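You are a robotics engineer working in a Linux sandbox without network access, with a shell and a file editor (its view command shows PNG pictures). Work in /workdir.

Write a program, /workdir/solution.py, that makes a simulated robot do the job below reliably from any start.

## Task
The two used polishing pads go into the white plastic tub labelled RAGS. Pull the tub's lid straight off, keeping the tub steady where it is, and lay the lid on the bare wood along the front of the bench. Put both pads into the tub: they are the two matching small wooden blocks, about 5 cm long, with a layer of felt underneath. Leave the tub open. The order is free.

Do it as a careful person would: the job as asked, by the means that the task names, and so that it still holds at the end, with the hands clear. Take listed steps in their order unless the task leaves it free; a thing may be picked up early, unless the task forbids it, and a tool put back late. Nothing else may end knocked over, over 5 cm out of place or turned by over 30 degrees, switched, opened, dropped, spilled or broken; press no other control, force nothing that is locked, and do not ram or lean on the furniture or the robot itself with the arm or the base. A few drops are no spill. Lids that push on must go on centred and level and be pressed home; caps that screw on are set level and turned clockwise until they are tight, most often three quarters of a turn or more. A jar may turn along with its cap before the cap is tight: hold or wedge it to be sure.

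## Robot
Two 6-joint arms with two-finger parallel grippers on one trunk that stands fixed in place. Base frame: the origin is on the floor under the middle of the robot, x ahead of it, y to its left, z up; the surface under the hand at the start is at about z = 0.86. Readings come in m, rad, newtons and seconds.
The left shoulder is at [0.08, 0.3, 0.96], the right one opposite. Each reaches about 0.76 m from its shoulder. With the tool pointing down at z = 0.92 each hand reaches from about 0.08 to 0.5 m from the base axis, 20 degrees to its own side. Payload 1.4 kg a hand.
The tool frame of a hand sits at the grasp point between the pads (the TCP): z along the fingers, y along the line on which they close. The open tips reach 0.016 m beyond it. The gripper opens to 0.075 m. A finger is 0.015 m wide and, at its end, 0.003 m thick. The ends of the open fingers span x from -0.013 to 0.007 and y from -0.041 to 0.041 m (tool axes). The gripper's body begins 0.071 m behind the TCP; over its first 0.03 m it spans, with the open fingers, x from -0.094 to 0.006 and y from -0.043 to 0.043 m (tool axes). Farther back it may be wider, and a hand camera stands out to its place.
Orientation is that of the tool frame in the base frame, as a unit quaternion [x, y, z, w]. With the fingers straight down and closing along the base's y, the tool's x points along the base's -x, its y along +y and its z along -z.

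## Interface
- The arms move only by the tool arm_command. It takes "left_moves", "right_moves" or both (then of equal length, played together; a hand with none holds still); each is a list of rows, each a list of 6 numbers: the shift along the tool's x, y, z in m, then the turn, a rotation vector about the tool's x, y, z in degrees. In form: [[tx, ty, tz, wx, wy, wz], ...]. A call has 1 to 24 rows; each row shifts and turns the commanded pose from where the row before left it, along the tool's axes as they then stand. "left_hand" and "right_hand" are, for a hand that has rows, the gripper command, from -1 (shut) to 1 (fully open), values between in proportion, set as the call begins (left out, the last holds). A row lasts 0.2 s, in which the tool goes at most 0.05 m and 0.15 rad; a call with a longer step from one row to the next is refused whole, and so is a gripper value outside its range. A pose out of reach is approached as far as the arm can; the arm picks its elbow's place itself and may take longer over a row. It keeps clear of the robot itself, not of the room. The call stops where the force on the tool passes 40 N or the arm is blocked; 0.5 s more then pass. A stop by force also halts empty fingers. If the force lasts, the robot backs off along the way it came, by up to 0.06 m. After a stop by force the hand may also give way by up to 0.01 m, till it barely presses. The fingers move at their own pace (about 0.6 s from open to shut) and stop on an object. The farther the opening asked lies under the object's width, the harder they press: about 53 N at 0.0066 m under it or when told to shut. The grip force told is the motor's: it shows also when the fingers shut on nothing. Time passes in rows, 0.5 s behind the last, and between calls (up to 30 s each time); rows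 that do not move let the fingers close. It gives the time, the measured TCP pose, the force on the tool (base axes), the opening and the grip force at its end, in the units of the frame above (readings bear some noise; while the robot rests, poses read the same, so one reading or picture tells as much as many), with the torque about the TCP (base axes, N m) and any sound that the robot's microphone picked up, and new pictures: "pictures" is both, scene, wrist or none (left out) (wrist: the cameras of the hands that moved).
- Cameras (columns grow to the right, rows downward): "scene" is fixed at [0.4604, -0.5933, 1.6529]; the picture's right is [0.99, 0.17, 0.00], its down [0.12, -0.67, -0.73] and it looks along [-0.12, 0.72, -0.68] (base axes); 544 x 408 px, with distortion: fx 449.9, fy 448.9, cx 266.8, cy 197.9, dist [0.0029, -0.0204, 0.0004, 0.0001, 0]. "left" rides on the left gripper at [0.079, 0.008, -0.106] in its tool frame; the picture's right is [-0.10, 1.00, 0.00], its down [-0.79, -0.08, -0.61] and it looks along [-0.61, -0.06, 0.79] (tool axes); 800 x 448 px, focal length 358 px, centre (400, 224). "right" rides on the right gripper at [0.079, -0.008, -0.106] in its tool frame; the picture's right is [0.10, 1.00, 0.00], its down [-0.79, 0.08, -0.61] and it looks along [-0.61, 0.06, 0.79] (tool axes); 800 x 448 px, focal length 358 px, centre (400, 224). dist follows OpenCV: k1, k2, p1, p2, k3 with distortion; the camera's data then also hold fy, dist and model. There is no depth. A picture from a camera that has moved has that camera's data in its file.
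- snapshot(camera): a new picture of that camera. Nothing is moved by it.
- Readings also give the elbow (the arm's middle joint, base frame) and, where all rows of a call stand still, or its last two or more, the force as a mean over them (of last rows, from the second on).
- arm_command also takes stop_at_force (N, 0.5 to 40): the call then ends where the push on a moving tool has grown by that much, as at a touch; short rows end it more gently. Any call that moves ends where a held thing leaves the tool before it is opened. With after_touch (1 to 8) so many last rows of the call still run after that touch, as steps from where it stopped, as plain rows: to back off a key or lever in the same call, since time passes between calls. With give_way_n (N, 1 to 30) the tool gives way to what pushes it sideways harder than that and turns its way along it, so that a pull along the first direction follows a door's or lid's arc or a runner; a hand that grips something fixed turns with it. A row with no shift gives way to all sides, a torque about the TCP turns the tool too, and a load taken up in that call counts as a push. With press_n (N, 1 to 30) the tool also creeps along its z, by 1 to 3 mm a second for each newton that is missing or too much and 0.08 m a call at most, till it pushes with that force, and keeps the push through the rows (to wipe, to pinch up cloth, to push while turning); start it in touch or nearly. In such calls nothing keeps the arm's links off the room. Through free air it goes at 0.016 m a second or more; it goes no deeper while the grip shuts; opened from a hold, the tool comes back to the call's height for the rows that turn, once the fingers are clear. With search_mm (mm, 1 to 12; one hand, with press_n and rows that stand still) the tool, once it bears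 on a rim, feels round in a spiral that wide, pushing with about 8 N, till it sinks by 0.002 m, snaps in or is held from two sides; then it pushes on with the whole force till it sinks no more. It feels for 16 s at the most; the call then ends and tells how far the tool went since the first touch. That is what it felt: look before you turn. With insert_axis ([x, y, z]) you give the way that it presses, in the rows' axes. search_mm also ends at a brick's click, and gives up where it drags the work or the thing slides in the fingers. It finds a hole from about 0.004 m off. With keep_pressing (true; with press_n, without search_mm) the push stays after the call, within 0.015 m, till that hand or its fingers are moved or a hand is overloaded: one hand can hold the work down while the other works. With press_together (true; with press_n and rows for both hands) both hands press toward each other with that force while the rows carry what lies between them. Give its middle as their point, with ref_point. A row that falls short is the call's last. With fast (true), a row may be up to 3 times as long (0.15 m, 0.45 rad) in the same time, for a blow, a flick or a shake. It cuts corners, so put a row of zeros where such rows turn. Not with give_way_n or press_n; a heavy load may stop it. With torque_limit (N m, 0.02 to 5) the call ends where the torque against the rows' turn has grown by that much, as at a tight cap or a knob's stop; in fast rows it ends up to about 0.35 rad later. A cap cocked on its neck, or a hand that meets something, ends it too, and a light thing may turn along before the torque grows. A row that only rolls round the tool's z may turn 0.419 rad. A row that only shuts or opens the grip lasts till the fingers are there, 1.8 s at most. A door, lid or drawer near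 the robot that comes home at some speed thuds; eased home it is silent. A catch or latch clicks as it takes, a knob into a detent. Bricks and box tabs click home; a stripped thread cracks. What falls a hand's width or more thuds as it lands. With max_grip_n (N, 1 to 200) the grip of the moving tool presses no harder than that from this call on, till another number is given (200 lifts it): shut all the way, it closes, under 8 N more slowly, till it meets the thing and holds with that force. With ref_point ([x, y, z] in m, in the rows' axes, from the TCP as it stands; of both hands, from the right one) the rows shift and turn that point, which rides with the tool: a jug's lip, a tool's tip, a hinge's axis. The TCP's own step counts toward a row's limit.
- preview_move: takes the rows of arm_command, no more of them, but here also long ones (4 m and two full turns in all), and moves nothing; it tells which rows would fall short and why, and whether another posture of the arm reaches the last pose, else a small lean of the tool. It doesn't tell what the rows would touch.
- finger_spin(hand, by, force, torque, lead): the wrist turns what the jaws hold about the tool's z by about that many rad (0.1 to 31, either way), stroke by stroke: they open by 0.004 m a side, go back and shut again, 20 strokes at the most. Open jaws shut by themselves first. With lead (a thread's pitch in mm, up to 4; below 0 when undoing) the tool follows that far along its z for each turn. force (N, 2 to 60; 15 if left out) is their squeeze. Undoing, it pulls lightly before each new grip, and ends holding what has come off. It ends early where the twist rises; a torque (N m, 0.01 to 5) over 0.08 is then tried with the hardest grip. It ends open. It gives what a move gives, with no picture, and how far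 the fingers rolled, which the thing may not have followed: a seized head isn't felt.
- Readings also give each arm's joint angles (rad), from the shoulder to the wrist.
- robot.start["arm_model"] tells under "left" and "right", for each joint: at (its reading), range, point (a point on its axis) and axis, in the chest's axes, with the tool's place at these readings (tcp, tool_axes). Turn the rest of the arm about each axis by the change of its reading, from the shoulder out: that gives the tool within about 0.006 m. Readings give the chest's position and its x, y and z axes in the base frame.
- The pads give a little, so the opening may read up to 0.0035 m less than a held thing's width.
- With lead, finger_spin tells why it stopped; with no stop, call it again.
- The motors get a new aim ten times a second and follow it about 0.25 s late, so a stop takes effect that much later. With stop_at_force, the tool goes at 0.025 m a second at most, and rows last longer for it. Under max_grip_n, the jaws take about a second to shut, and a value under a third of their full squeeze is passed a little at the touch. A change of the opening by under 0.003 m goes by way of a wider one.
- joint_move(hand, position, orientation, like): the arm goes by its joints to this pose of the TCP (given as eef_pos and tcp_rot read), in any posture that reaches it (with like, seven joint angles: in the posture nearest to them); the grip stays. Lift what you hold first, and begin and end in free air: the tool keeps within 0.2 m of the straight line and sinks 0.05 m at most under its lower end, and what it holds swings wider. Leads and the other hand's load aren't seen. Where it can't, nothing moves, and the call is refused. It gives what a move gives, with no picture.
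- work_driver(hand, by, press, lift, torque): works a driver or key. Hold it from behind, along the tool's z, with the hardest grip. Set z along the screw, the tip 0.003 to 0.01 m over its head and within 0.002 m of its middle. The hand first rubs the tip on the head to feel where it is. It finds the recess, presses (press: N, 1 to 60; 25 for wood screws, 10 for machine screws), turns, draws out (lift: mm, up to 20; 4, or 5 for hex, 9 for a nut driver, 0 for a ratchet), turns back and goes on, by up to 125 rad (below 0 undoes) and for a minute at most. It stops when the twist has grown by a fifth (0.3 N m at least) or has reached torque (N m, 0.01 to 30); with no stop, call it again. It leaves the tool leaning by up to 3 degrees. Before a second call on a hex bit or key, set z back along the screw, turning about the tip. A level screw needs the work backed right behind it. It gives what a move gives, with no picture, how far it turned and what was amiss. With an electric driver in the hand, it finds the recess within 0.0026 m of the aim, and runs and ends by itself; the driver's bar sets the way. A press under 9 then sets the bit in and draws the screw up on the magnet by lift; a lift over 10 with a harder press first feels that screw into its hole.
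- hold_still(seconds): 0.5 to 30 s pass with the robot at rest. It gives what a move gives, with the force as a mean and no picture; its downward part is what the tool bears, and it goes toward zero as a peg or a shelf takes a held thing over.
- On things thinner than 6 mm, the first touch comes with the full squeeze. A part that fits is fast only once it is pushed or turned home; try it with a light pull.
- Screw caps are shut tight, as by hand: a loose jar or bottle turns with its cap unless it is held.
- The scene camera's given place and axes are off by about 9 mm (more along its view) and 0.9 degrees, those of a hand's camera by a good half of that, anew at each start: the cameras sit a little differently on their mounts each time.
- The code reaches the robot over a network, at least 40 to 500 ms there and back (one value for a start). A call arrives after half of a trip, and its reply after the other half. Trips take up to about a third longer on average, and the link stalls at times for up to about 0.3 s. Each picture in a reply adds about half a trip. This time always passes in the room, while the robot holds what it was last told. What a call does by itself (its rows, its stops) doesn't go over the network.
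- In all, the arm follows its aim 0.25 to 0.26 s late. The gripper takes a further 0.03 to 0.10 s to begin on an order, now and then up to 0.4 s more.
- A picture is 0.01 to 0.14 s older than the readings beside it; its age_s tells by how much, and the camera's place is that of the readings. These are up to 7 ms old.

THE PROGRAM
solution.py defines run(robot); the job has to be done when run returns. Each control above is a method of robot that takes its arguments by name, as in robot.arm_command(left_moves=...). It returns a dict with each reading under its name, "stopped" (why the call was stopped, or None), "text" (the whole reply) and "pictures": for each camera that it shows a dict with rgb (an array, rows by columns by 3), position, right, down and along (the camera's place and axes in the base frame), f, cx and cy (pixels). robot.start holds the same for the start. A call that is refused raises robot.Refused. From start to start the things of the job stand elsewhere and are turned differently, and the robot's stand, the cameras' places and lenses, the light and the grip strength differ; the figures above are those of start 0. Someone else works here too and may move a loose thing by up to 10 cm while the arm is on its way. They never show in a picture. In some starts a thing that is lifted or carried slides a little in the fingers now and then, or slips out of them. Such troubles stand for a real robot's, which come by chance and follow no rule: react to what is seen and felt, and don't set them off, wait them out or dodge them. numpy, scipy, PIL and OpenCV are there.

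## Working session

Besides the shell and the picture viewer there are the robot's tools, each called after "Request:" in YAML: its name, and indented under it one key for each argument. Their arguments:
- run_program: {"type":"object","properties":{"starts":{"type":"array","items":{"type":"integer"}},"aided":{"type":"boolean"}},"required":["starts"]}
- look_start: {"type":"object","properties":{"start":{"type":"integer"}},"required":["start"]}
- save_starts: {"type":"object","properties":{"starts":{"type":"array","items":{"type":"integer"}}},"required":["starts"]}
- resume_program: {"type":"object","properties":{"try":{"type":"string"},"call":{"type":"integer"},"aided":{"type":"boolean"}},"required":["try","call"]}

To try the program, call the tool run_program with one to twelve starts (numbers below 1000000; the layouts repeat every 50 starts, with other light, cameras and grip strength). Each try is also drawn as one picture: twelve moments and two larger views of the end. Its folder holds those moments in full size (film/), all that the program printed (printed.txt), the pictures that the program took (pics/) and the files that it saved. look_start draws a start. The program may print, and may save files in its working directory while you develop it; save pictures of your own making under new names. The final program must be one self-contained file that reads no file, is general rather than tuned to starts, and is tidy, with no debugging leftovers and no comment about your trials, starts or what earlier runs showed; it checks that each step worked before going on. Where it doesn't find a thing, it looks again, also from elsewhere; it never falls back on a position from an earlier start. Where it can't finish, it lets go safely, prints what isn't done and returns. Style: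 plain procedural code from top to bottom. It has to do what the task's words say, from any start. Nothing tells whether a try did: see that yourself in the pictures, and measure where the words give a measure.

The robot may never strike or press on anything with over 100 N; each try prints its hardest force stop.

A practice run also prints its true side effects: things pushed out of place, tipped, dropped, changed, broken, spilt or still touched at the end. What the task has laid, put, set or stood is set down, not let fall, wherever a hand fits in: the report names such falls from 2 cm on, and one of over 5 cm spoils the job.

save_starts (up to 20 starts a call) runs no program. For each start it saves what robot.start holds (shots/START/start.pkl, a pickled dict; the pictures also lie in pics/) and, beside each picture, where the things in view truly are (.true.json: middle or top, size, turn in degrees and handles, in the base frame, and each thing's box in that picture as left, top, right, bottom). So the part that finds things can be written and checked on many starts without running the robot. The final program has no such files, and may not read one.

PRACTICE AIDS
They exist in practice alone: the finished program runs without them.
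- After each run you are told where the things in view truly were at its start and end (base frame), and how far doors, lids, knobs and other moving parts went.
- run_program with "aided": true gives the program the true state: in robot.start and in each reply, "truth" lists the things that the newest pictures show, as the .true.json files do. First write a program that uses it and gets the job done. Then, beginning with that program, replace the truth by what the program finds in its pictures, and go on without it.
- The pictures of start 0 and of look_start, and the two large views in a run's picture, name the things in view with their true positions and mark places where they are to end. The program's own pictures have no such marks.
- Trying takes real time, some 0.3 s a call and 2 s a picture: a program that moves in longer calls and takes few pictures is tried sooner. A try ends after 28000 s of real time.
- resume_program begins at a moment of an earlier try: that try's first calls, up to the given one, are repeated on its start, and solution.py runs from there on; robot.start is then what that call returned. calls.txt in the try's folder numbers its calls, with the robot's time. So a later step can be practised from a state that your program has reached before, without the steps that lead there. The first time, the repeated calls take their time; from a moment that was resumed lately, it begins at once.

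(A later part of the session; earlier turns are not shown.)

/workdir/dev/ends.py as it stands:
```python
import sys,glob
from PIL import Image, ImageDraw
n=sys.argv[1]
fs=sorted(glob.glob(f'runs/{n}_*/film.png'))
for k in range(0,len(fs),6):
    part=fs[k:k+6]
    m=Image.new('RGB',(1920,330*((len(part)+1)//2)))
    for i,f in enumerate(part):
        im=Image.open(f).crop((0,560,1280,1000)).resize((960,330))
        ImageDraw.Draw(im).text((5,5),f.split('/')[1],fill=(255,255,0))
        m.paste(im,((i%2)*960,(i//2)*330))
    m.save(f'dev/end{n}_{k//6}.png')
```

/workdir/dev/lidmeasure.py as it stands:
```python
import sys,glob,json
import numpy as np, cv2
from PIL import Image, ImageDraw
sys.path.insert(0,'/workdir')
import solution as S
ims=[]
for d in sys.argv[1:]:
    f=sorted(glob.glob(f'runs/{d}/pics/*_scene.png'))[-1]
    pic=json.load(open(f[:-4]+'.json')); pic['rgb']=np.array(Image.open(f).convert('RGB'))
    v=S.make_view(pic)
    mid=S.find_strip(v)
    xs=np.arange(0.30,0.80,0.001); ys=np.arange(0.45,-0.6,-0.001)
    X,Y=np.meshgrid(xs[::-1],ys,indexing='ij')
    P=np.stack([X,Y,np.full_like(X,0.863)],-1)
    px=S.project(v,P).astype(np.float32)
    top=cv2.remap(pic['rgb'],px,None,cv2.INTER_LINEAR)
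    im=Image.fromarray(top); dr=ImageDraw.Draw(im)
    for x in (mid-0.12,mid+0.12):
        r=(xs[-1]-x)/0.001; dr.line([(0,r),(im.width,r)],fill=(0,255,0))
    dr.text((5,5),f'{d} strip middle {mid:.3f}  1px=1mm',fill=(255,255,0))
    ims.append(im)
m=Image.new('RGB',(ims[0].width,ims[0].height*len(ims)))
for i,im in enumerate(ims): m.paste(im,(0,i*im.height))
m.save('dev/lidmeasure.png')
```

View /workdir/dev/end133_0.png

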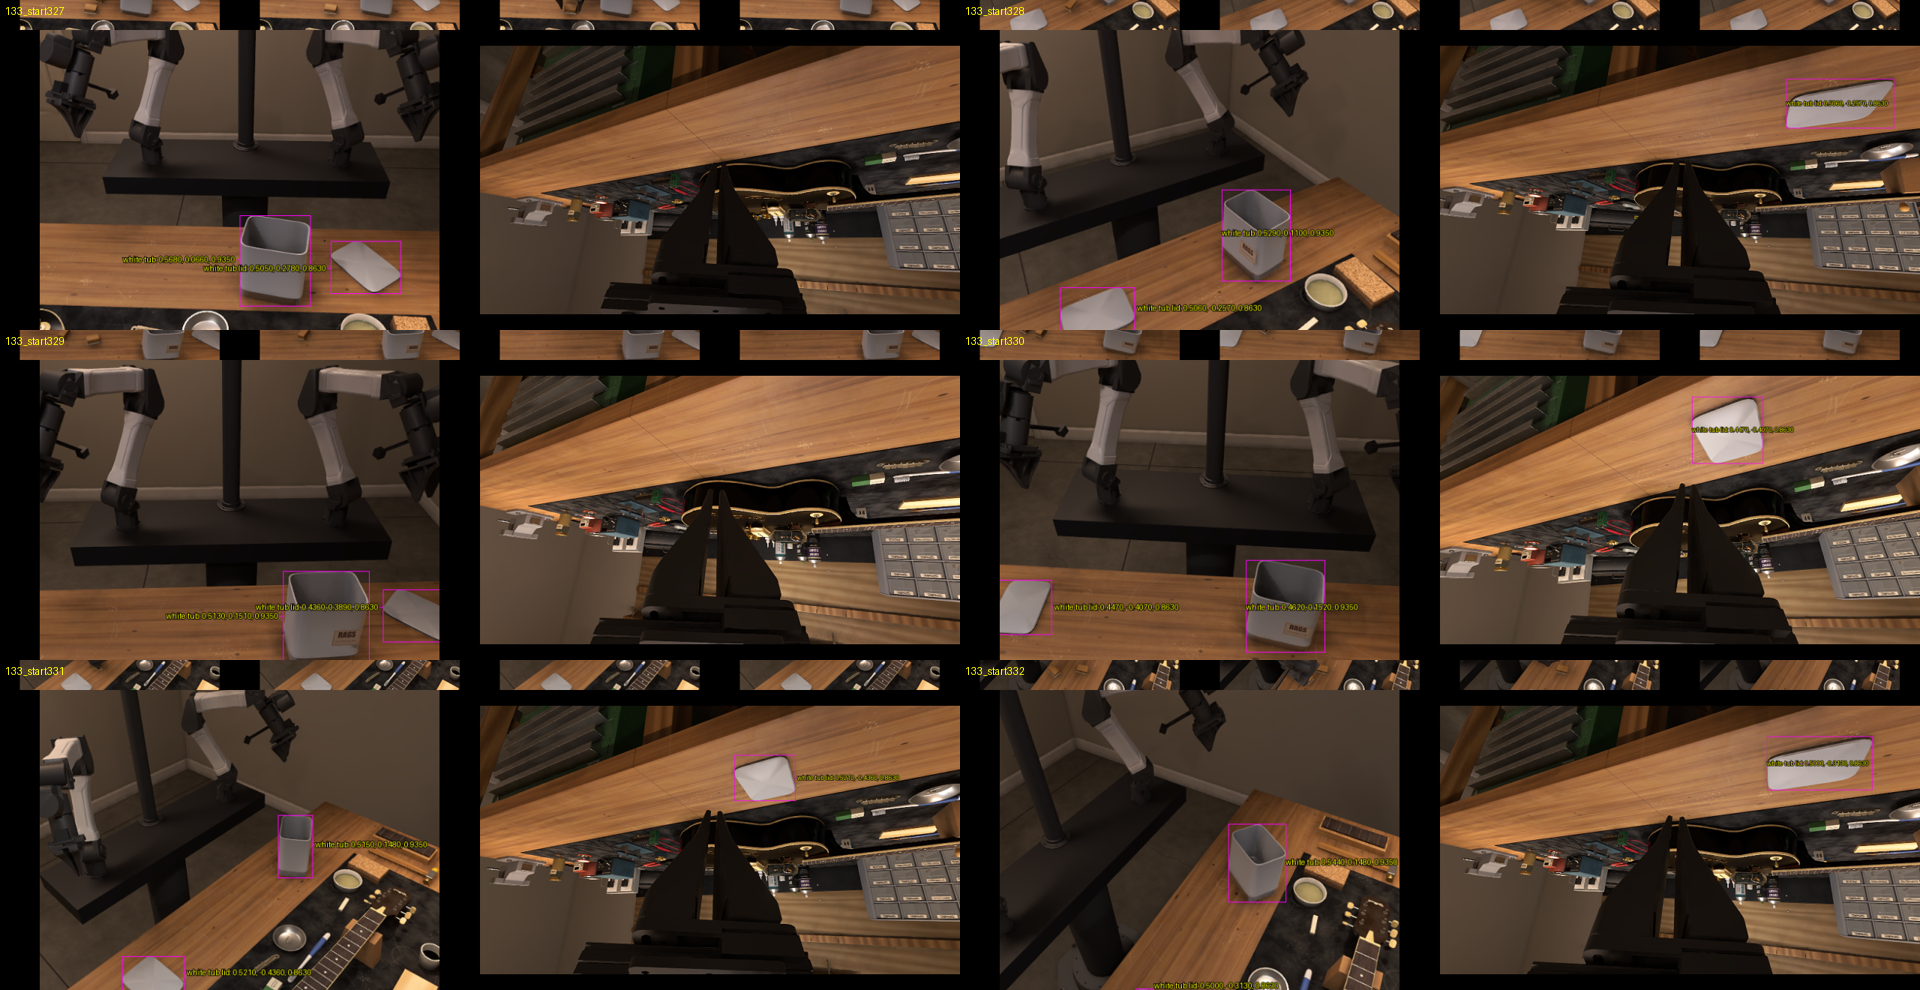

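View /workdir/dev/end133_1.png

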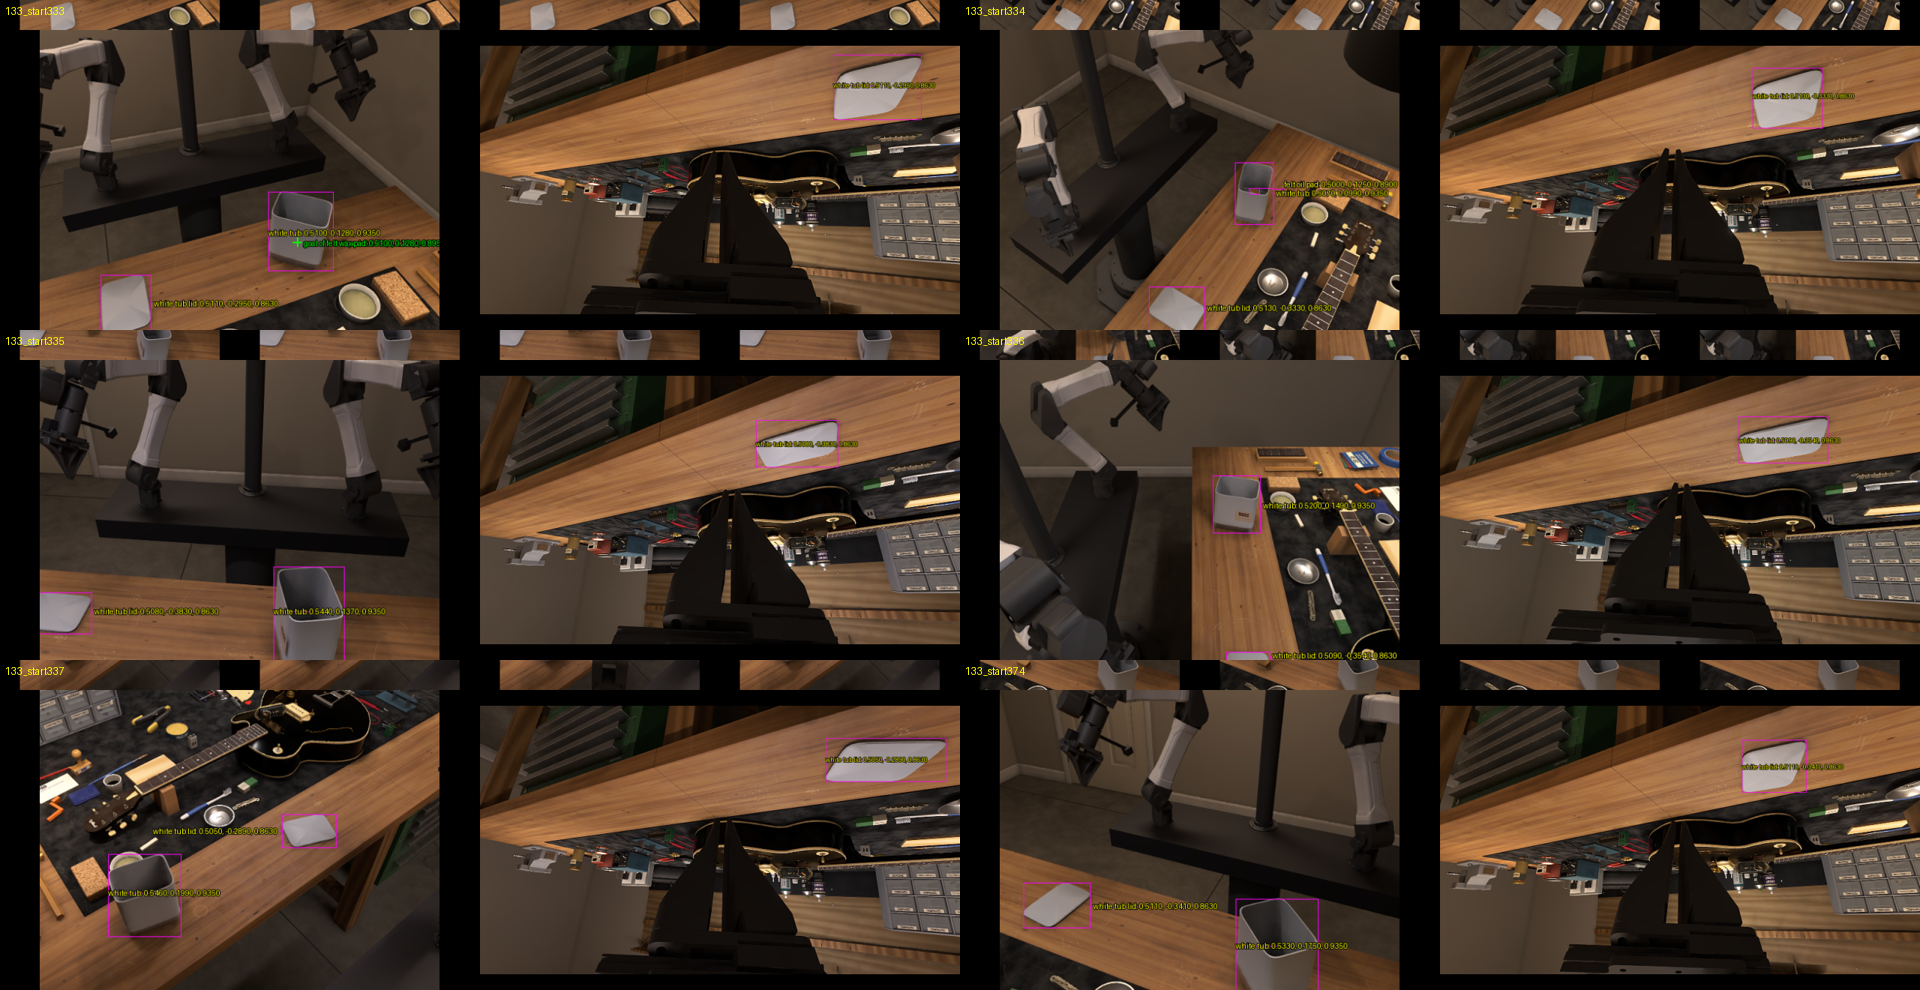

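Request:
run_program:
  starts: [338,339,340,341,342,343,347,348,349,350,351,369]

```text
start 338: the program ran to its end; ended at 316 s after 149 calls; force stops 0; side effects: none; picture: runs/134_start338/film.png
truly, at the start (base frame, m): white tub middle [0.528, 0.119, 0.935], turned -20.0 degrees; felt oil pad middle [0.545, -0.146, 0.874], turned -130.0 degrees; felt wax pad middle [0.427, -0.099, 0.874], turned 128.0 degrees; white tub lid middle [0.528, 0.119, 1.014], turned -20.0 degrees; guitar bridge middle [0.695, -0.265, 0.869], turned -10.0 degrees; sanding block middle [0.715, 0.22, 0.878], turned -2.0 degrees; steel screw dish middle [0.695, -0.165, 0.872], turned -90.0 degrees; oil dish middle [0.695, 0.13, 0.874], turned -90.0 degrees; green buffing compound bar middle [0.753, -0.318, 0.871], turned -84.0 degrees; practice fingerboard middle [0.745, 0.415, 0.875], turned -90.0 degrees; old toothbrush middle [0.765, -0.17, 0.871], turned -88.0 degrees; fret hammer middle [0.775, 0.325, 0.87], turned 0.0 degrees; bone nut blank middle [0.735, 0.045, 0.866], turned -82.0 degrees; D tuning key middle [0.799, 0.115, 0.905], turned to -0.0 degrees (shut 0.0, open 360.0)
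truly, at the end (base frame, m): white tub middle [0.532, 0.123, 0.935], turned -17.0 degrees; bench front strip top [0.505, -0.7, 0.86], turned -90.0 degrees; felt wax pad middle [0.544, 0.109, 0.88], turned 163.0 degrees; white tub lid middle [0.497, -0.346, 0.863], turned -88.0 degrees; first new fret middle [0.667, 0.415, 0.894], slid to 0.0 (shut 0.0, open 0.002)
truly, parts that move: D tuning key turns from 0 (shut) to 360 (open) degrees: -0 at the start, -0 to -0 on the way, -0 at the end; first new fret slides from 0 (shut) to 2 (open) mm: 0 at the start, 0 to 0 on the way, 0 at the end; low E tuning key turns from 0 (shut) to 360 (open) degrees: -0 at the start, -0 to -0 on the way, -0 at the end; A tuning key turns from 0 (shut) to 360 (open) degrees: -0 at the start, -0 to -0 on the way, -0 at the end; pickup selector switch turns from -22 (shut) to 22 (open) degrees: -0 at the start, -0 to -0 on the way, -0 at the end; second new fret slides from 0 (shut) to 2 (open) mm: 0 at the start, 0 to 0 on the way, 0 at the end; third new fret slides from 0 (shut) to 2 (open) mm: 0 at the start, 0 to 0 on the way, 0 at the end
Setback: the right hand did not get hold of the lid.

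start 339: the program ran to its end; ended at 260 s after 125 calls; force stops 0; side effects: none; picture: runs/134_start339/film.png
truly, at the start (base frame, m): white tub middle [0.53, 0.003, 0.935], turned 5.0 degrees; felt oil pad middle [0.482, -0.105, 0.874], turned -14.0 degrees; felt wax pad middle [0.442, -0.244, 0.874], turned 15.0 degrees; sanding block middle [0.715, 0.27, 0.878], turned -2.0 degrees; oil dish middle [0.695, 0.18, 0.874], turned -90.0 degrees; white tub lid middle [0.53, 0.003, 1.014], turned 5.0 degrees
truly, at the end (base frame, m): white tub middle [0.533, 0.001, 0.935], turned 5.0 degrees; bench front strip top [0.505, -0.65, 0.86], turned -90.0 degrees; felt wax pad middle [0.524, 0.015, 0.89], turned -113.0 degrees; white tub lid middle [0.516, 0.198, 0.863], turned 90.0 degrees
truly, parts that move: first new fret slides from 0 (shut) to 2 (open) mm: 0 at the start, 0 to 0 on the way, 0 at the end; second new fret slides from 0 (shut) to 2 (open) mm: 0 at the start, 0 to 0 on the way, 0 at the end; third new fret slides from 0 (shut) to 2 (open) mm: 0 at the start, 0 to 0 on the way, 0 at the end; pickup selector switch turns from -22 (shut) to 22 (open) degrees: -0 at the start, -0 to -0 on the way, -0 at the end; A tuning key turns from 0 (shut) to 360 (open) degrees: -0 at the start, -0 to -0 on the way, -0 at the end; low E tuning key turns from 0 (shut) to 360 (open) degrees: -0 at the start, -0 to -0 on the way, -0 at the end; high E tuning key turns from 0 (shut) to 360 (open) degrees: 0 at the start, 0 to 0 on the way, 0 at the end; D tuning key turns from 0 (shut) to 360 (open) degrees: -0 at the start, -0 to -0 on the way, -0 at the end
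Setback: the right camera does not show the pad where it was expected.

start 340: the program ran to its end; ended at 295 s after 136 calls; force stops 0; side effects: none; picture: runs/134_start340/film.png
truly, at the start (base frame, m): white tub middle [0.547, 0.047, 0.935], turned -162.0 degrees; felt oil pad middle [0.572, -0.149, 0.874], turned -21.0 degrees; felt wax pad middle [0.524, -0.287, 0.874], turned 13.0 degrees; guitar bridge middle [0.695, -0.265, 0.869], turned -10.0 degrees; white tub lid middle [0.547, 0.047, 1.014], turned -162.0 degrees; steel screw dish middle [0.695, -0.165, 0.872], turned -90.0 degrees; sanding block middle [0.715, 0.22, 0.878], turned -2.0 degrees; oil dish middle [0.695, 0.13, 0.874], turned -90.0 degrees; green buffing compound bar middle [0.753, -0.318, 0.871], turned -84.0 degrees; practice fingerboard middle [0.745, 0.415, 0.875], turned -90.0 degrees; pickup selector switch middle [0.75, -0.434, 0.967], turned to -0.0 degrees (shut -22.0, open 22.0); old toothbrush middle [0.765, -0.17, 0.871], turned -88.0 degrees; bone nut blank middle [0.735, 0.045, 0.866], turned -82.0 degrees; D tuning key middle [0.799, 0.115, 0.905], turned to -0.0 degrees (shut 0.0, open 360.0)
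truly, at the end (base frame, m): white tub middle [0.549, 0.044, 0.935], turned -163.0 degrees; bench front strip top [0.505, -0.7, 0.86], turned -90.0 degrees; white tub lid middle [0.515, 0.231, 0.863], turned -90.0 degrees
truly, parts that move: pickup selector switch turns from -22 (shut) to 22 (open) degrees: -0 at the start, -0 to -0 on the way, -0 at the end; D tuning key turns from 0 (shut) to 360 (open) degrees: -0 at the start, -0 to -0 on the way, -0 at the end; first new fret slides from 0 (shut) to 2 (open) mm: 0 at the start, 0 to 0 on the way, 0 at the end; second new fret slides from 0 (shut) to 2 (open) mm: 0 at the start, 0 to 0 on the way, 0 at the end; A tuning key turns from 0 (shut) to 360 (open) degrees: -0 at the start, -0 to -0 on the way, -0 at the end; low E tuning key turns from 0 (shut) to 360 (open) degrees: -0 at the start, -0 to -0 on the way, -0 at the end; third new fret slides from 0 (shut) to 2 (open) mm: 0 at the start, 0 to 0 on the way, 0 at the end; high E tuning key turns from 0 (shut) to 360 (open) degrees: 0 at the start, 0 to 0 on the way, 0 at the end
Setback: the right camera does not show the pad where it was expected.

start 341: the program ran to its end; ended at 245 s after 111 calls; force stops 0; side effects: none; picture: runs/134_start341/film.png
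truly, at the start (base frame, m): white tub middle [0.507, 0.131, 0.935], turned -7.0 degrees; felt oil pad middle [0.572, -0.198, 0.874], turned -163.0 degrees; felt wax pad middle [0.531, -0.095, 0.874], turned 88.0 degrees; white tub lid middle [0.507, 0.131, 1.014], turned -7.0 degrees; guitar bridge middle [0.695, -0.265, 0.869], turned -10.0 degrees; steel screw dish middle [0.695, -0.165, 0.872], turned -90.0 degrees; sanding block middle [0.715, 0.22, 0.878], turned -2.0 degrees; oil dish middle [0.695, 0.13, 0.874], turned -90.0 degrees; green buffing compound bar middle [0.753, -0.318, 0.871], turned -84.0 degrees; practice fingerboard middle [0.745, 0.415, 0.875], turned -90.0 degrees; pickup selector switch middle [0.75, -0.434, 0.967], turned to -0.0 degrees (shut -22.0, open 22.0); old toothbrush middle [0.765, -0.17, 0.871], turned -88.0 degrees; fret hammer middle [0.775, 0.325, 0.87], turned 0.0 degrees; bone nut blank middle [0.735, 0.045, 0.866], turned -82.0 degrees; D tuning key middle [0.799, 0.115, 0.905], turned to -0.0 degrees (shut 0.0, open 360.0)
truly, at the end (base frame, m): white tub middle [0.51, 0.139, 0.935], turned -7.0 degrees; bench front strip top [0.505, -0.7, 0.86], turned -90.0 degrees; felt wax pad middle [0.537, 0.13, 0.878], turned -82.0 degrees; white tub lid middle [0.512, -0.349, 0.863], turned -92.0 degrees
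truly, parts that move: pickup selector switch turns from -22 (shut) to 22 (open) degrees: -0 at the start, -0 to -0 on the way, -0 at the end; D tuning key turns from 0 (shut) to 360 (open) degrees: -0 at the start, -0 to -0 on the way, -0 at the end; low E tuning key turns from 0 (shut) to 360 (open) degrees: -0 at the start, -0 to -0 on the way, -0 at the end; A tuning key turns from 0 (shut) to 360 (open) degrees: -0 at the start, -0 to -0 on the way, -0 at the end; bass thumbwheel turns from 0 (shut) to 360 (open) degrees: 0 at the start, 0 to 0 on the way, 0 at the end
Setback: the right camera does not show the pad where it was expected.

start 342: the program ran to its end; ended at 241 s after 120 calls; force stops 0; side effects: none; picture: runs/134_start342/film.png
truly, at the start (base frame, m): white tub middle [0.553, 0.11, 0.935], turned 90.0 degrees; felt oil pad middle [0.572, -0.236, 0.874], turned 95.0 degrees; felt wax pad middle [0.437, -0.232, 0.874], turned 26.0 degrees; white tub lid middle [0.553, 0.11, 1.014], turned 90.0 degrees; oil dish middle [0.695, 0.23, 0.874], turned -90.0 degrees; sanding block middle [0.715, 0.32, 0.878], turned -2.0 degrees; bone nut blank middle [0.735, 0.145, 0.866], turned -82.0 degrees; practice fingerboard middle [0.745, 0.515, 0.875], turned -90.0 degrees; guitar bridge middle [0.695, -0.165, 0.869], turned -10.0 degrees; D tuning key middle [0.799, 0.215, 0.905], turned to -0.0 degrees (shut 0.0, open 360.0); fret hammer middle [0.775, 0.425, 0.87], turned 0.0 degrees; A tuning key middle [0.799, 0.18, 0.914], turned to -0.0 degrees (shut 0.0, open 360.0); low E tuning key middle [0.799, 0.145, 0.922], turned to -0.0 degrees (shut 0.0, open 360.0)
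truly, at the end (base frame, m): white tub middle [0.557, 0.116, 0.935], turned 90.0 degrees; bench front strip top [0.505, -0.6, 0.86], turned -90.0 degrees; felt wax pad middle [0.549, 0.145, 0.89], turned -76.0 degrees
truly, parts that move: D tuning key turns from 0 (shut) to 360 (open) degrees: -0 at the start, -0 to -0 on the way, -0 at the end; A tuning key turns from 0 (shut) to 360 (open) degrees: -0 at the start, -0 to -0 on the way, -0 at the end; low E tuning key turns from 0 (shut) to 360 (open) degrees: -0 at the start, -0 to -0 on the way, -0 at the end; pickup selector switch turns from -22 (shut) to 22 (open) degrees: -0 at the start, -0 to -0 on the way, -0 at the end; high E tuning key turns from 0 (shut) to 360 (open) degrees: 0 at the start, 0 to 0 on the way, 0 at the end; first new fret slides from 0 (shut) to 2 (open) mm: 0 at the start, 0 to 0 on the way, 0 at the end; second new fret slides from 0 (shut) to 2 (open) mm: 0 at the start, 0 to 0 on the way, 0 at the end; B tuning key turns from 0 (shut) to 360 (open) degrees: 0 at the start, 0 to 0 on the way, 0 at the end

start 343: the program ran to its end; ended at 235 s after 116 calls; force stops 0; side effects: none; picture: runs/134_start343/film.png
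truly, at the start (base frame, m): white tub middle [0.477, 0.123, 0.935], turned -12.0 degrees; felt oil pad middle [0.399, -0.102, 0.874], turned 124.0 degrees; felt wax pad middle [0.504, -0.219, 0.874], turned 34.0 degrees; white tub lid middle [0.477, 0.123, 1.014], turned -12.0 degrees; guitar bridge middle [0.645, -0.215, 0.869], turned -10.0 degrees; sanding block middle [0.665, 0.27, 0.878], turned -2.0 degrees; first new fret middle [0.617, 0.465, 0.894], slid to 0.0 (shut 0.0, open 0.002); oil dish middle [0.645, 0.18, 0.874], turned -90.0 degrees; green buffing compound bar middle [0.703, -0.268, 0.871], turned -84.0 degrees; steel screw dish middle [0.645, -0.115, 0.872], turned -90.0 degrees; pickup selector switch middle [0.7, -0.384, 0.967], turned to -0.0 degrees (shut -22.0, open 22.0); practice fingerboard middle [0.695, 0.465, 0.875], turned -90.0 degrees; bone nut blank middle [0.685, 0.095, 0.866], turned -82.0 degrees; old toothbrush middle [0.715, -0.12, 0.871], turned -88.0 degrees; D tuning key middle [0.749, 0.165, 0.905], turned to -0.0 degrees (shut 0.0, open 360.0); A tuning key middle [0.749, 0.13, 0.914], turned to -0.0 degrees (shut 0.0, open 360.0)
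truly, at the end (base frame, m): white tub middle [0.482, 0.128, 0.935], turned -12.0 degrees; bench front strip top [0.455, -0.65, 0.86], turned -90.0 degrees; felt oil pad middle [0.457, 0.133, 0.878], turned 165.0 degrees; felt wax pad middle [0.508, 0.109, 0.89], turned -170.0 degrees; white tub lid middle [0.464, -0.379, 0.863], turned -92.0 degrees; first new fret middle [0.617, 0.465, 0.894], slid to 0.0 (shut 0.0, open 0.002); second new fret middle [0.651, 0.465, 0.894], slid to 0.0 (shut 0.0, open 0.002)
truly, parts that move: first new fret slides from 0 (shut) to 2 (open) mm: 0 at the start, 0 to 0 on the way, 0 at the end; pickup selector switch turns from -22 (shut) to 22 (open) degrees: -0 at the start, -0 to -0 on the way, -0 at the end; D tuning key turns from 0 (shut) to 360 (open) degrees: -0 at the start, -0 to -0 on the way, -0 at the end; A tuning key turns from 0 (shut) to 360 (open) degrees: -0 at the start, -0 to -0 on the way, -0 at the end; low E tuning key turns from 0 (shut) to 360 (open) degrees: -0 at the start, -0 to -0 on the way, -0 at the end; bass thumbwheel turns from 0 (shut) to 360 (open) degrees: 0 at the start, 0 to 0 on the way, 0 at the end; second new fret slides from 0 (shut) to 2 (open) mm: 0 at the start, 0 to 0 on the way, 0 at the end; third new fret slides from 0 (shut) to 2 (open) mm: 0 at the start, 0 to 0 on the way, 0 at the end

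start 347: the program ran to its end; ended at 287 s after 141 calls; force stops 0; side effects: none; picture: runs/134_start347/film.png
truly, at the start (base frame, m): white tub middle [0.523, 0.136, 0.935], turned -92.0 degrees; felt oil pad middle [0.602, -0.102, 0.874], turned 80.0 degrees; felt wax pad middle [0.443, -0.077, 0.874], turned -57.0 degrees; white tub lid middle [0.523, 0.136, 1.014], turned -92.0 degrees; sanding block middle [0.715, 0.27, 0.878], turned -2.0 degrees; oil dish middle [0.695, 0.18, 0.874], turned -90.0 degrees; steel screw dish middle [0.695, -0.115, 0.872], turned -90.0 degrees; practice fingerboard middle [0.745, 0.465, 0.875], turned -90.0 degrees; bone nut blank middle [0.735, 0.095, 0.866], turned -82.0 degrees; fret hammer middle [0.775, 0.375, 0.87], turned 0.0 degrees; old toothbrush middle [0.765, -0.12, 0.871], turned -88.0 degrees; D tuning key middle [0.799, 0.165, 0.905], turned to -0.0 degrees (shut 0.0, open 360.0); A tuning key middle [0.799, 0.13, 0.914], turned to -0.0 degrees (shut 0.0, open 360.0)
truly, at the end (base frame, m): white tub middle [0.528, 0.139, 0.935], turned -91.0 degrees; bench front strip top [0.505, -0.65, 0.86], turned -90.0 degrees; felt wax pad middle [0.525, 0.119, 0.89], turned -141.0 degrees; white tub lid middle [0.504, -0.234, 0.863], turned -110.0 degrees
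truly, parts that move: D tuning key turns from 0 (shut) to 360 (open) degrees: -0 at the start, -0 to -0 on the way, -0 at the end; A tuning key turns from 0 (shut) to 360 (open) degrees: -0 at the start, -0 to -0 on the way, -0 at the end; low E tuning key turns from 0 (shut) to 360 (open) degrees: -0 at the start, -0 to -0 on the way, -0 at the end; high E tuning key turns from 0 (shut) to 360 (open) degrees: 0 at the start, 0 to 0 on the way, 0 at the end; G tuning key turns from 0 (shut) to 360 (open) degrees: 0 at the start, 0 to 0 on the way, 0 at the end; B tuning key turns from 0 (shut) to 360 (open) degrees: 0 at the start, 0 to 0 on the way, 0 at the end; first new fret slides from 0 (shut) to 2 (open) mm: 0 at the start, 0 to 0 on the way, 0 at the end; second new fret slides from 0 (shut) to 2 (open) mm: 0 at the start, 0 to 0 on the way, 0 at the end

start 348: the program ran to its end; ended at 265 s after 138 calls; force stops 0; side effects: none; picture: runs/134_start348/film.png
truly, at the start (base frame, m): white tub middle [0.549, 0.162, 0.935], turned 93.0 degrees; felt oil pad middle [0.514, -0.084, 0.874], turned 59.0 degrees; felt wax pad middle [0.524, -0.276, 0.874], turned -69.0 degrees; white tub lid middle [0.549, 0.162, 1.014], turned 93.0 degrees; guitar bridge middle [0.695, -0.215, 0.869], turned -10.0 degrees; first new fret middle [0.667, 0.465, 0.894], slid to 0.0 (shut 0.0, open 0.002); sanding block middle [0.715, 0.27, 0.878], turned -2.0 degrees; oil dish middle [0.695, 0.18, 0.874], turned -90.0 degrees; second new fret middle [0.701, 0.465, 0.894], slid to 0.0 (shut 0.0, open 0.002); steel screw dish middle [0.695, -0.115, 0.872], turned -90.0 degrees; green buffing compound bar middle [0.753, -0.268, 0.871], turned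 -84.0 degrees; third new fret middle [0.733, 0.465, 0.894], slid to 0.0 (shut 0.0, open 0.002); practice fingerboard middle [0.745, 0.465, 0.875], turned -90.0 degrees; bone nut blank middle [0.735, 0.095, 0.866], turned -82.0 degrees; fret hammer middle [0.775, 0.375, 0.87], turned 0.0 degrees; old toothbrush middle [0.765, -0.12, 0.871], turned -88.0 degrees
truly, at the end (base frame, m): white tub middle [0.551, 0.172, 0.935], turned 93.0 degrees; bench front strip top [0.505, -0.65, 0.86], turned -90.0 degrees; felt oil pad middle [0.55, 0.15, 0.88], turned 20.0 degrees; felt wax pad middle [0.541, 0.182, 0.878], turned 24.0 degrees; white tub lid middle [0.515, -0.433, 0.863], turned -3.0 degrees; first new fret middle [0.667, 0.465, 0.894], slid to 0.0 (shut 0.0, open 0.002)
truly, parts that move: first new fret slides from 0 (shut) to 2 (open) mm: 0 at the start, 0 to 0 on the way, 0 at the end; second new fret slides from 0 (shut) to 2 (open) mm: 0 at the start, 0 to 0 on the way, 0 at the end; third new fret slides from 0 (shut) to 2 (open) mm: 0 at the start, 0 to 0 on the way, 0 at the end; low E tuning key turns from 0 (shut) to 360 (open) degrees: -0 at the start, -0 to -0 on the way, -0 at the end; A tuning key turns from 0 (shut) to 360 (open) degrees: -0 at the start, -0 to -0 on the way, -0 at the end; D tuning key turns from 0 (shut) to 360 (open) degrees: -0 at the start, -0 to -0 on the way, -0 at the end; high E tuning key turns from 0 (shut) to 360 (open) degrees: 0 at the start, 0 to 0 on the way, 0 at the end; B tuning key turns from 0 (shut) to 360 (open) degrees: 0 at the start, 0 to 0 on the way, 0 at the end
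Setback: the right camera does not show the pad where it was expected.

start 349: the program ran to its end; ended at 288 s after 134 calls; force stops 0; side effects: none; picture: runs/134_start349/film.png
truly, at the start (base frame, m): white tub middle [0.509, 0.016, 0.935], turned -175.0 degrees; bench front strip top [0.505, -0.6, 0.86], turned -90.0 degrees; felt oil pad middle [0.542, -0.21, 0.874], turned 6.0 degrees; felt wax pad middle [0.402, -0.233, 0.874], turned -62.0 degrees; oil dish middle [0.695, 0.23, 0.874], turned -90.0 degrees; white tub lid middle [0.509, 0.016, 1.014], turned -175.0 degrees; bone nut blank middle [0.735, 0.145, 0.866], turned -82.0 degrees; practice fingerboard middle [0.745, 0.515, 0.875], turned -90.0 degrees; guitar bridge middle [0.695, -0.165, 0.869], turned -10.0 degrees
truly, at the end (base frame, m): white tub middle [0.513, 0.02, 0.935], turned -176.0 degrees; bench front strip top [0.505, -0.6, 0.86], turned -90.0 degrees; felt oil pad middle [0.547, 0.042, 0.89], turned -143.0 degrees; felt wax pad middle [0.501, 0.011, 0.878], turned 179.0 degrees; white tub lid middle [0.521, 0.299, 0.863], turned 140.0 degrees
truly, parts that move: pickup selector switch turns from -22 (shut) to 22 (open) degrees: -0 at the start, -0 to -0 on the way, -0 at the end; low E tuning key turns from 0 (shut) to 360 (open) degrees: -0 at the start, -0 to -0 on the way, -0 at the end; A tuning key turns from 0 (shut) to 360 (open) degrees: -0 at the start, -0 to -0 on the way, -0 at the end; D tuning key turns from 0 (shut) to 360 (open) degrees: -0 at the start, -0 to -0 on the way, -0 at the end; bass thumbwheel turns from 0 (shut) to 360 (open) degrees: 0 at the start, 0 to 0 on the way, 0 at the end
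Setback: a pose was out of reach.
Setback: the right camera does not show the pad where it was expected.

start 350: the program ran to its end; ended at 228 s after 114 calls; force stops 0; side effects: none; picture: runs/134_start350/film.png
truly, at the start (base frame, m): white tub middle [0.525, 0.17, 0.935], turned -88.0 degrees; felt oil pad middle [0.523, -0.16, 0.874], turned 135.0 degrees; felt wax pad middle [0.426, -0.061, 0.874], turned 110.0 degrees; white tub lid middle [0.525, 0.17, 1.014], turned -88.0 degrees; guitar bridge middle [0.695, -0.165, 0.869], turned -10.0 degrees; green buffing compound bar middle [0.753, -0.218, 0.871], turned -84.0 degrees; pickup screw middle [0.688, -0.065, 0.869], turned -77.0 degrees; steel screw dish middle [0.695, -0.065, 0.872], turned -90.0 degrees; pickup screw middle [0.699, -0.068, 0.869], turned -109.0 degrees; practice fingerboard middle [0.745, 0.515, 0.875], turned -90.0 degrees
truly, at the end (base frame, m): white tub middle [0.524, 0.175, 0.935], turned -87.0 degrees; bench front strip top [0.505, -0.6, 0.86], turned -90.0 degrees; felt oil pad middle [0.534, 0.15, 0.878], turned -132.0 degrees; felt wax pad middle [0.507, 0.189, 0.89], turned 71.0 degrees; white tub lid middle [0.506, -0.319, 0.863], turned 178.0 degrees
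truly, parts that move: low E tuning key turns from 0 (shut) to 360 (open) degrees: -0 at the start, -0 to -0 on the way, -0 at the end; A tuning key turns from 0 (shut) to 360 (open) degrees: -0 at the start, -0 to -0 on the way, -0 at the end; D tuning key turns from 0 (shut) to 360 (open) degrees: -0 at the start, -0 to -0 on the way, -0 at the end; first new fret slides from 0 (shut) to 2 (open) mm: 0 at the start, 0 to 0 on the way, 0 at the end; pickup selector switch turns from -22 (shut) to 22 (open) degrees: -0 at the start, -0 to -0 on the way, -0 at the end

start 351: the program ran to its end; ended at 292 s after 124 calls; force stops 0; side effects: none; picture: runs/134_start351/film.png
truly, at the start (base frame, m): white tub middle [0.504, 0.07, 0.935], turned -154.0 degrees; felt oil pad middle [0.55, -0.181, 0.874], turned -114.0 degrees; felt wax pad middle [0.471, -0.132, 0.874], turned 111.0 degrees; white tub lid middle [0.504, 0.07, 1.014], turned -154.0 degrees; oil dish middle [0.695, 0.23, 0.874], turned -90.0 degrees; guitar bridge middle [0.695, -0.165, 0.869], turned -10.0 degrees; pickup selector switch middle [0.75, -0.334, 0.967], turned to -0.0 degrees (shut -22.0, open 22.0); green buffing compound bar middle [0.753, -0.218, 0.871], turned -84.0 degrees; bone nut blank middle [0.735, 0.145, 0.866], turned -82.0 degrees; steel screw dish middle [0.695, -0.065, 0.872], turned -90.0 degrees; practice fingerboard middle [0.745, 0.515, 0.875], turned -90.0 degrees; D tuning key middle [0.799, 0.215, 0.905], turned to -0.0 degrees (shut 0.0, open 360.0); A tuning key middle [0.799, 0.18, 0.914], turned to -0.0 degrees (shut 0.0, open 360.0); low E tuning key middle [0.799, 0.145, 0.922], turned to -0.0 degrees (shut 0.0, open 360.0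); old toothbrush middle [0.765, -0.07, 0.871], turned -88.0 degrees
truly, at the end (base frame, m): white tub middle [0.508, 0.067, 0.935], turned -154.0 degrees; bench front strip top [0.505, -0.6, 0.86], turned -90.0 degrees; white tub lid middle [0.516, 0.277, 0.863], turned -89.0 degrees
truly, parts that move: pickup selector switch turns from -22 (shut) to 22 (open) degrees: -0 at the start, -0 to -0 on the way, -0 at the end; D tuning key turns from 0 (shut) to 360 (open) degrees: -0 at the start, -0 to -0 on the way, -0 at the end; A tuning key turns from 0 (shut) to 360 (open) degrees: -0 at the start, -0 to -0 on the way, -0 at the end; low E tuning key turns from 0 (shut) to 360 (open) degrees: -0 at the start, -0 to -0 on the way, -0 at the end; first new fret slides from 0 (shut) to 2 (open) mm: 0 at the start, 0 to 0 on the way, 0 at the end; second new fret slides from 0 (shut) to 2 (open) mm: 0 at the start, 0 to 0 on the way, 0 at the end; third new fret slides from 0 (shut) to 2 (open) mm: 0 at the start, 0 to 0 on the way, 0 at the end; bass thumbwheel turns from 0 (shut) to 360 (open) degrees: 0 at the start, 0 to 0 on the way, 0 at the end
Setback: the right camera does not show the pad where it was expected.

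start 369: the program ran to its end; ended at 261 s after 128 calls; force stops 0; side effects: none; picture: runs/134_start369/film.png
truly, at the start (base frame, m): white tub middle [0.528, -0.015, 0.935], turned -163.0 degrees; felt oil pad middle [0.577, -0.125, 0.874], turned 85.0 degrees; felt wax pad middle [0.421, -0.131, 0.874], turned -103.0 degrees; first new fret middle [0.667, 0.465, 0.894], slid to 0.0 (shut 0.0, open 0.002); sanding block middle [0.715, 0.27, 0.878], turned -2.0 degrees; oil dish middle [0.695, 0.18, 0.874], turned -90.0 degrees; white tub lid middle [0.528, -0.015, 1.014], turned -163.0 degrees; pickup screw middle [0.688, -0.115, 0.869], turned -77.0 degrees; second new fret middle [0.701, 0.465, 0.894], slid to 0.0 (shut 0.0, open 0.002); steel screw dish middle [0.695, -0.115, 0.872], turned -90.0 degrees; practice fingerboard middle [0.745, 0.465, 0.875], turned -90.0 degrees; bone nut blank middle [0.735, 0.095, 0.866], turned -82.0 degrees; fret hammer middle [0.775, 0.375, 0.87], turned 0.0 degrees; old toothbrush middle [0.765, -0.12, 0.871], turned -88.0 degrees; D tuning key middle [0.799, 0.165, 0.905], turned to -0.0 degrees (shut 0.0, open 360.0); A tuning key middle [0.799, 0.13, 0.914], turned to -0.0 degrees (shut 0.0, open 360.0)
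truly, at the end (base frame, m): white tub middle [0.521, -0.022, 0.935], turned -160.0 degrees; bench front strip top [0.505, -0.65, 0.86], turned -90.0 degrees; white tub lid middle [0.499, 0.172, 0.863], turned -87.0 degrees
truly, parts that move: first new fret slides from 0 (shut) to 2 (open) mm: 0 at the start, 0 to 0 on the way, 0 at the end; second new fret slides from 0 (shut) to 2 (open) mm: 0 at the start, 0 to 0 on the way, 0 at the end; D tuning key turns from 0 (shut) to 360 (open) degrees: -0 at the start, -0 to -0 on the way, -0 at the end; A tuning key turns from 0 (shut) to 360 (open) degrees: -0 at the start, -0 to -0 on the way, -0 at the end; low E tuning key turns from 0 (shut) to 360 (open) degrees: -0 at the start, -0 to -0 on the way, -0 at the end; pickup selector switch turns from -22 (shut) to 22 (open) degrees: -0 at the start, -0 to -0 on the way, -0 at the end; high E tuning key turns from 0 (shut) to 360 (open) degrees: 0 at the start, 0 to 0 on the way, 0 at the end; B tuning key turns from 0 (shut) to 360 (open) degrees: 0 at the start, 0 to 0 on the way, 0 at the end
```

```bash
cd /workdir && python3 dev/ends.py 134; python3 dev/lidmeasure.py 134_start342; tail -n 5 runs/134_start*/printed.txt | grep -v '^$'
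```

```text
==> runs/134_start338/printed.txt <==
Setback: the right hand did not get hold of the lid.
==> runs/134_start339/printed.txt <==
Setback: the right camera does not show the pad where it was expected.
==> runs/134_start340/printed.txt <==
Setback: the right camera does not show the pad where it was expected.
==> runs/134_start341/printed.txt <==
Setback: the right camera does not show the pad where it was expected.
==> runs/134_start342/printed.txt <==
==> runs/134_start343/printed.txt <==
==> runs/134_start347/printed.txt <==
==> runs/134_start348/printed.txt <==
Setback: the right camera does not show the pad where it was expected.
==> runs/134_start349/printed.txt <==
Setback: a pose was out of reach.
Setback: the right camera does not show the pad where it was expected.
==> runs/134_start350/printed.txt <==
==> runs/134_start351/printed.txt <==
Setback: the right camera does not show the pad where it was expected.
==> runs/134_start369/printed.txt <==
```

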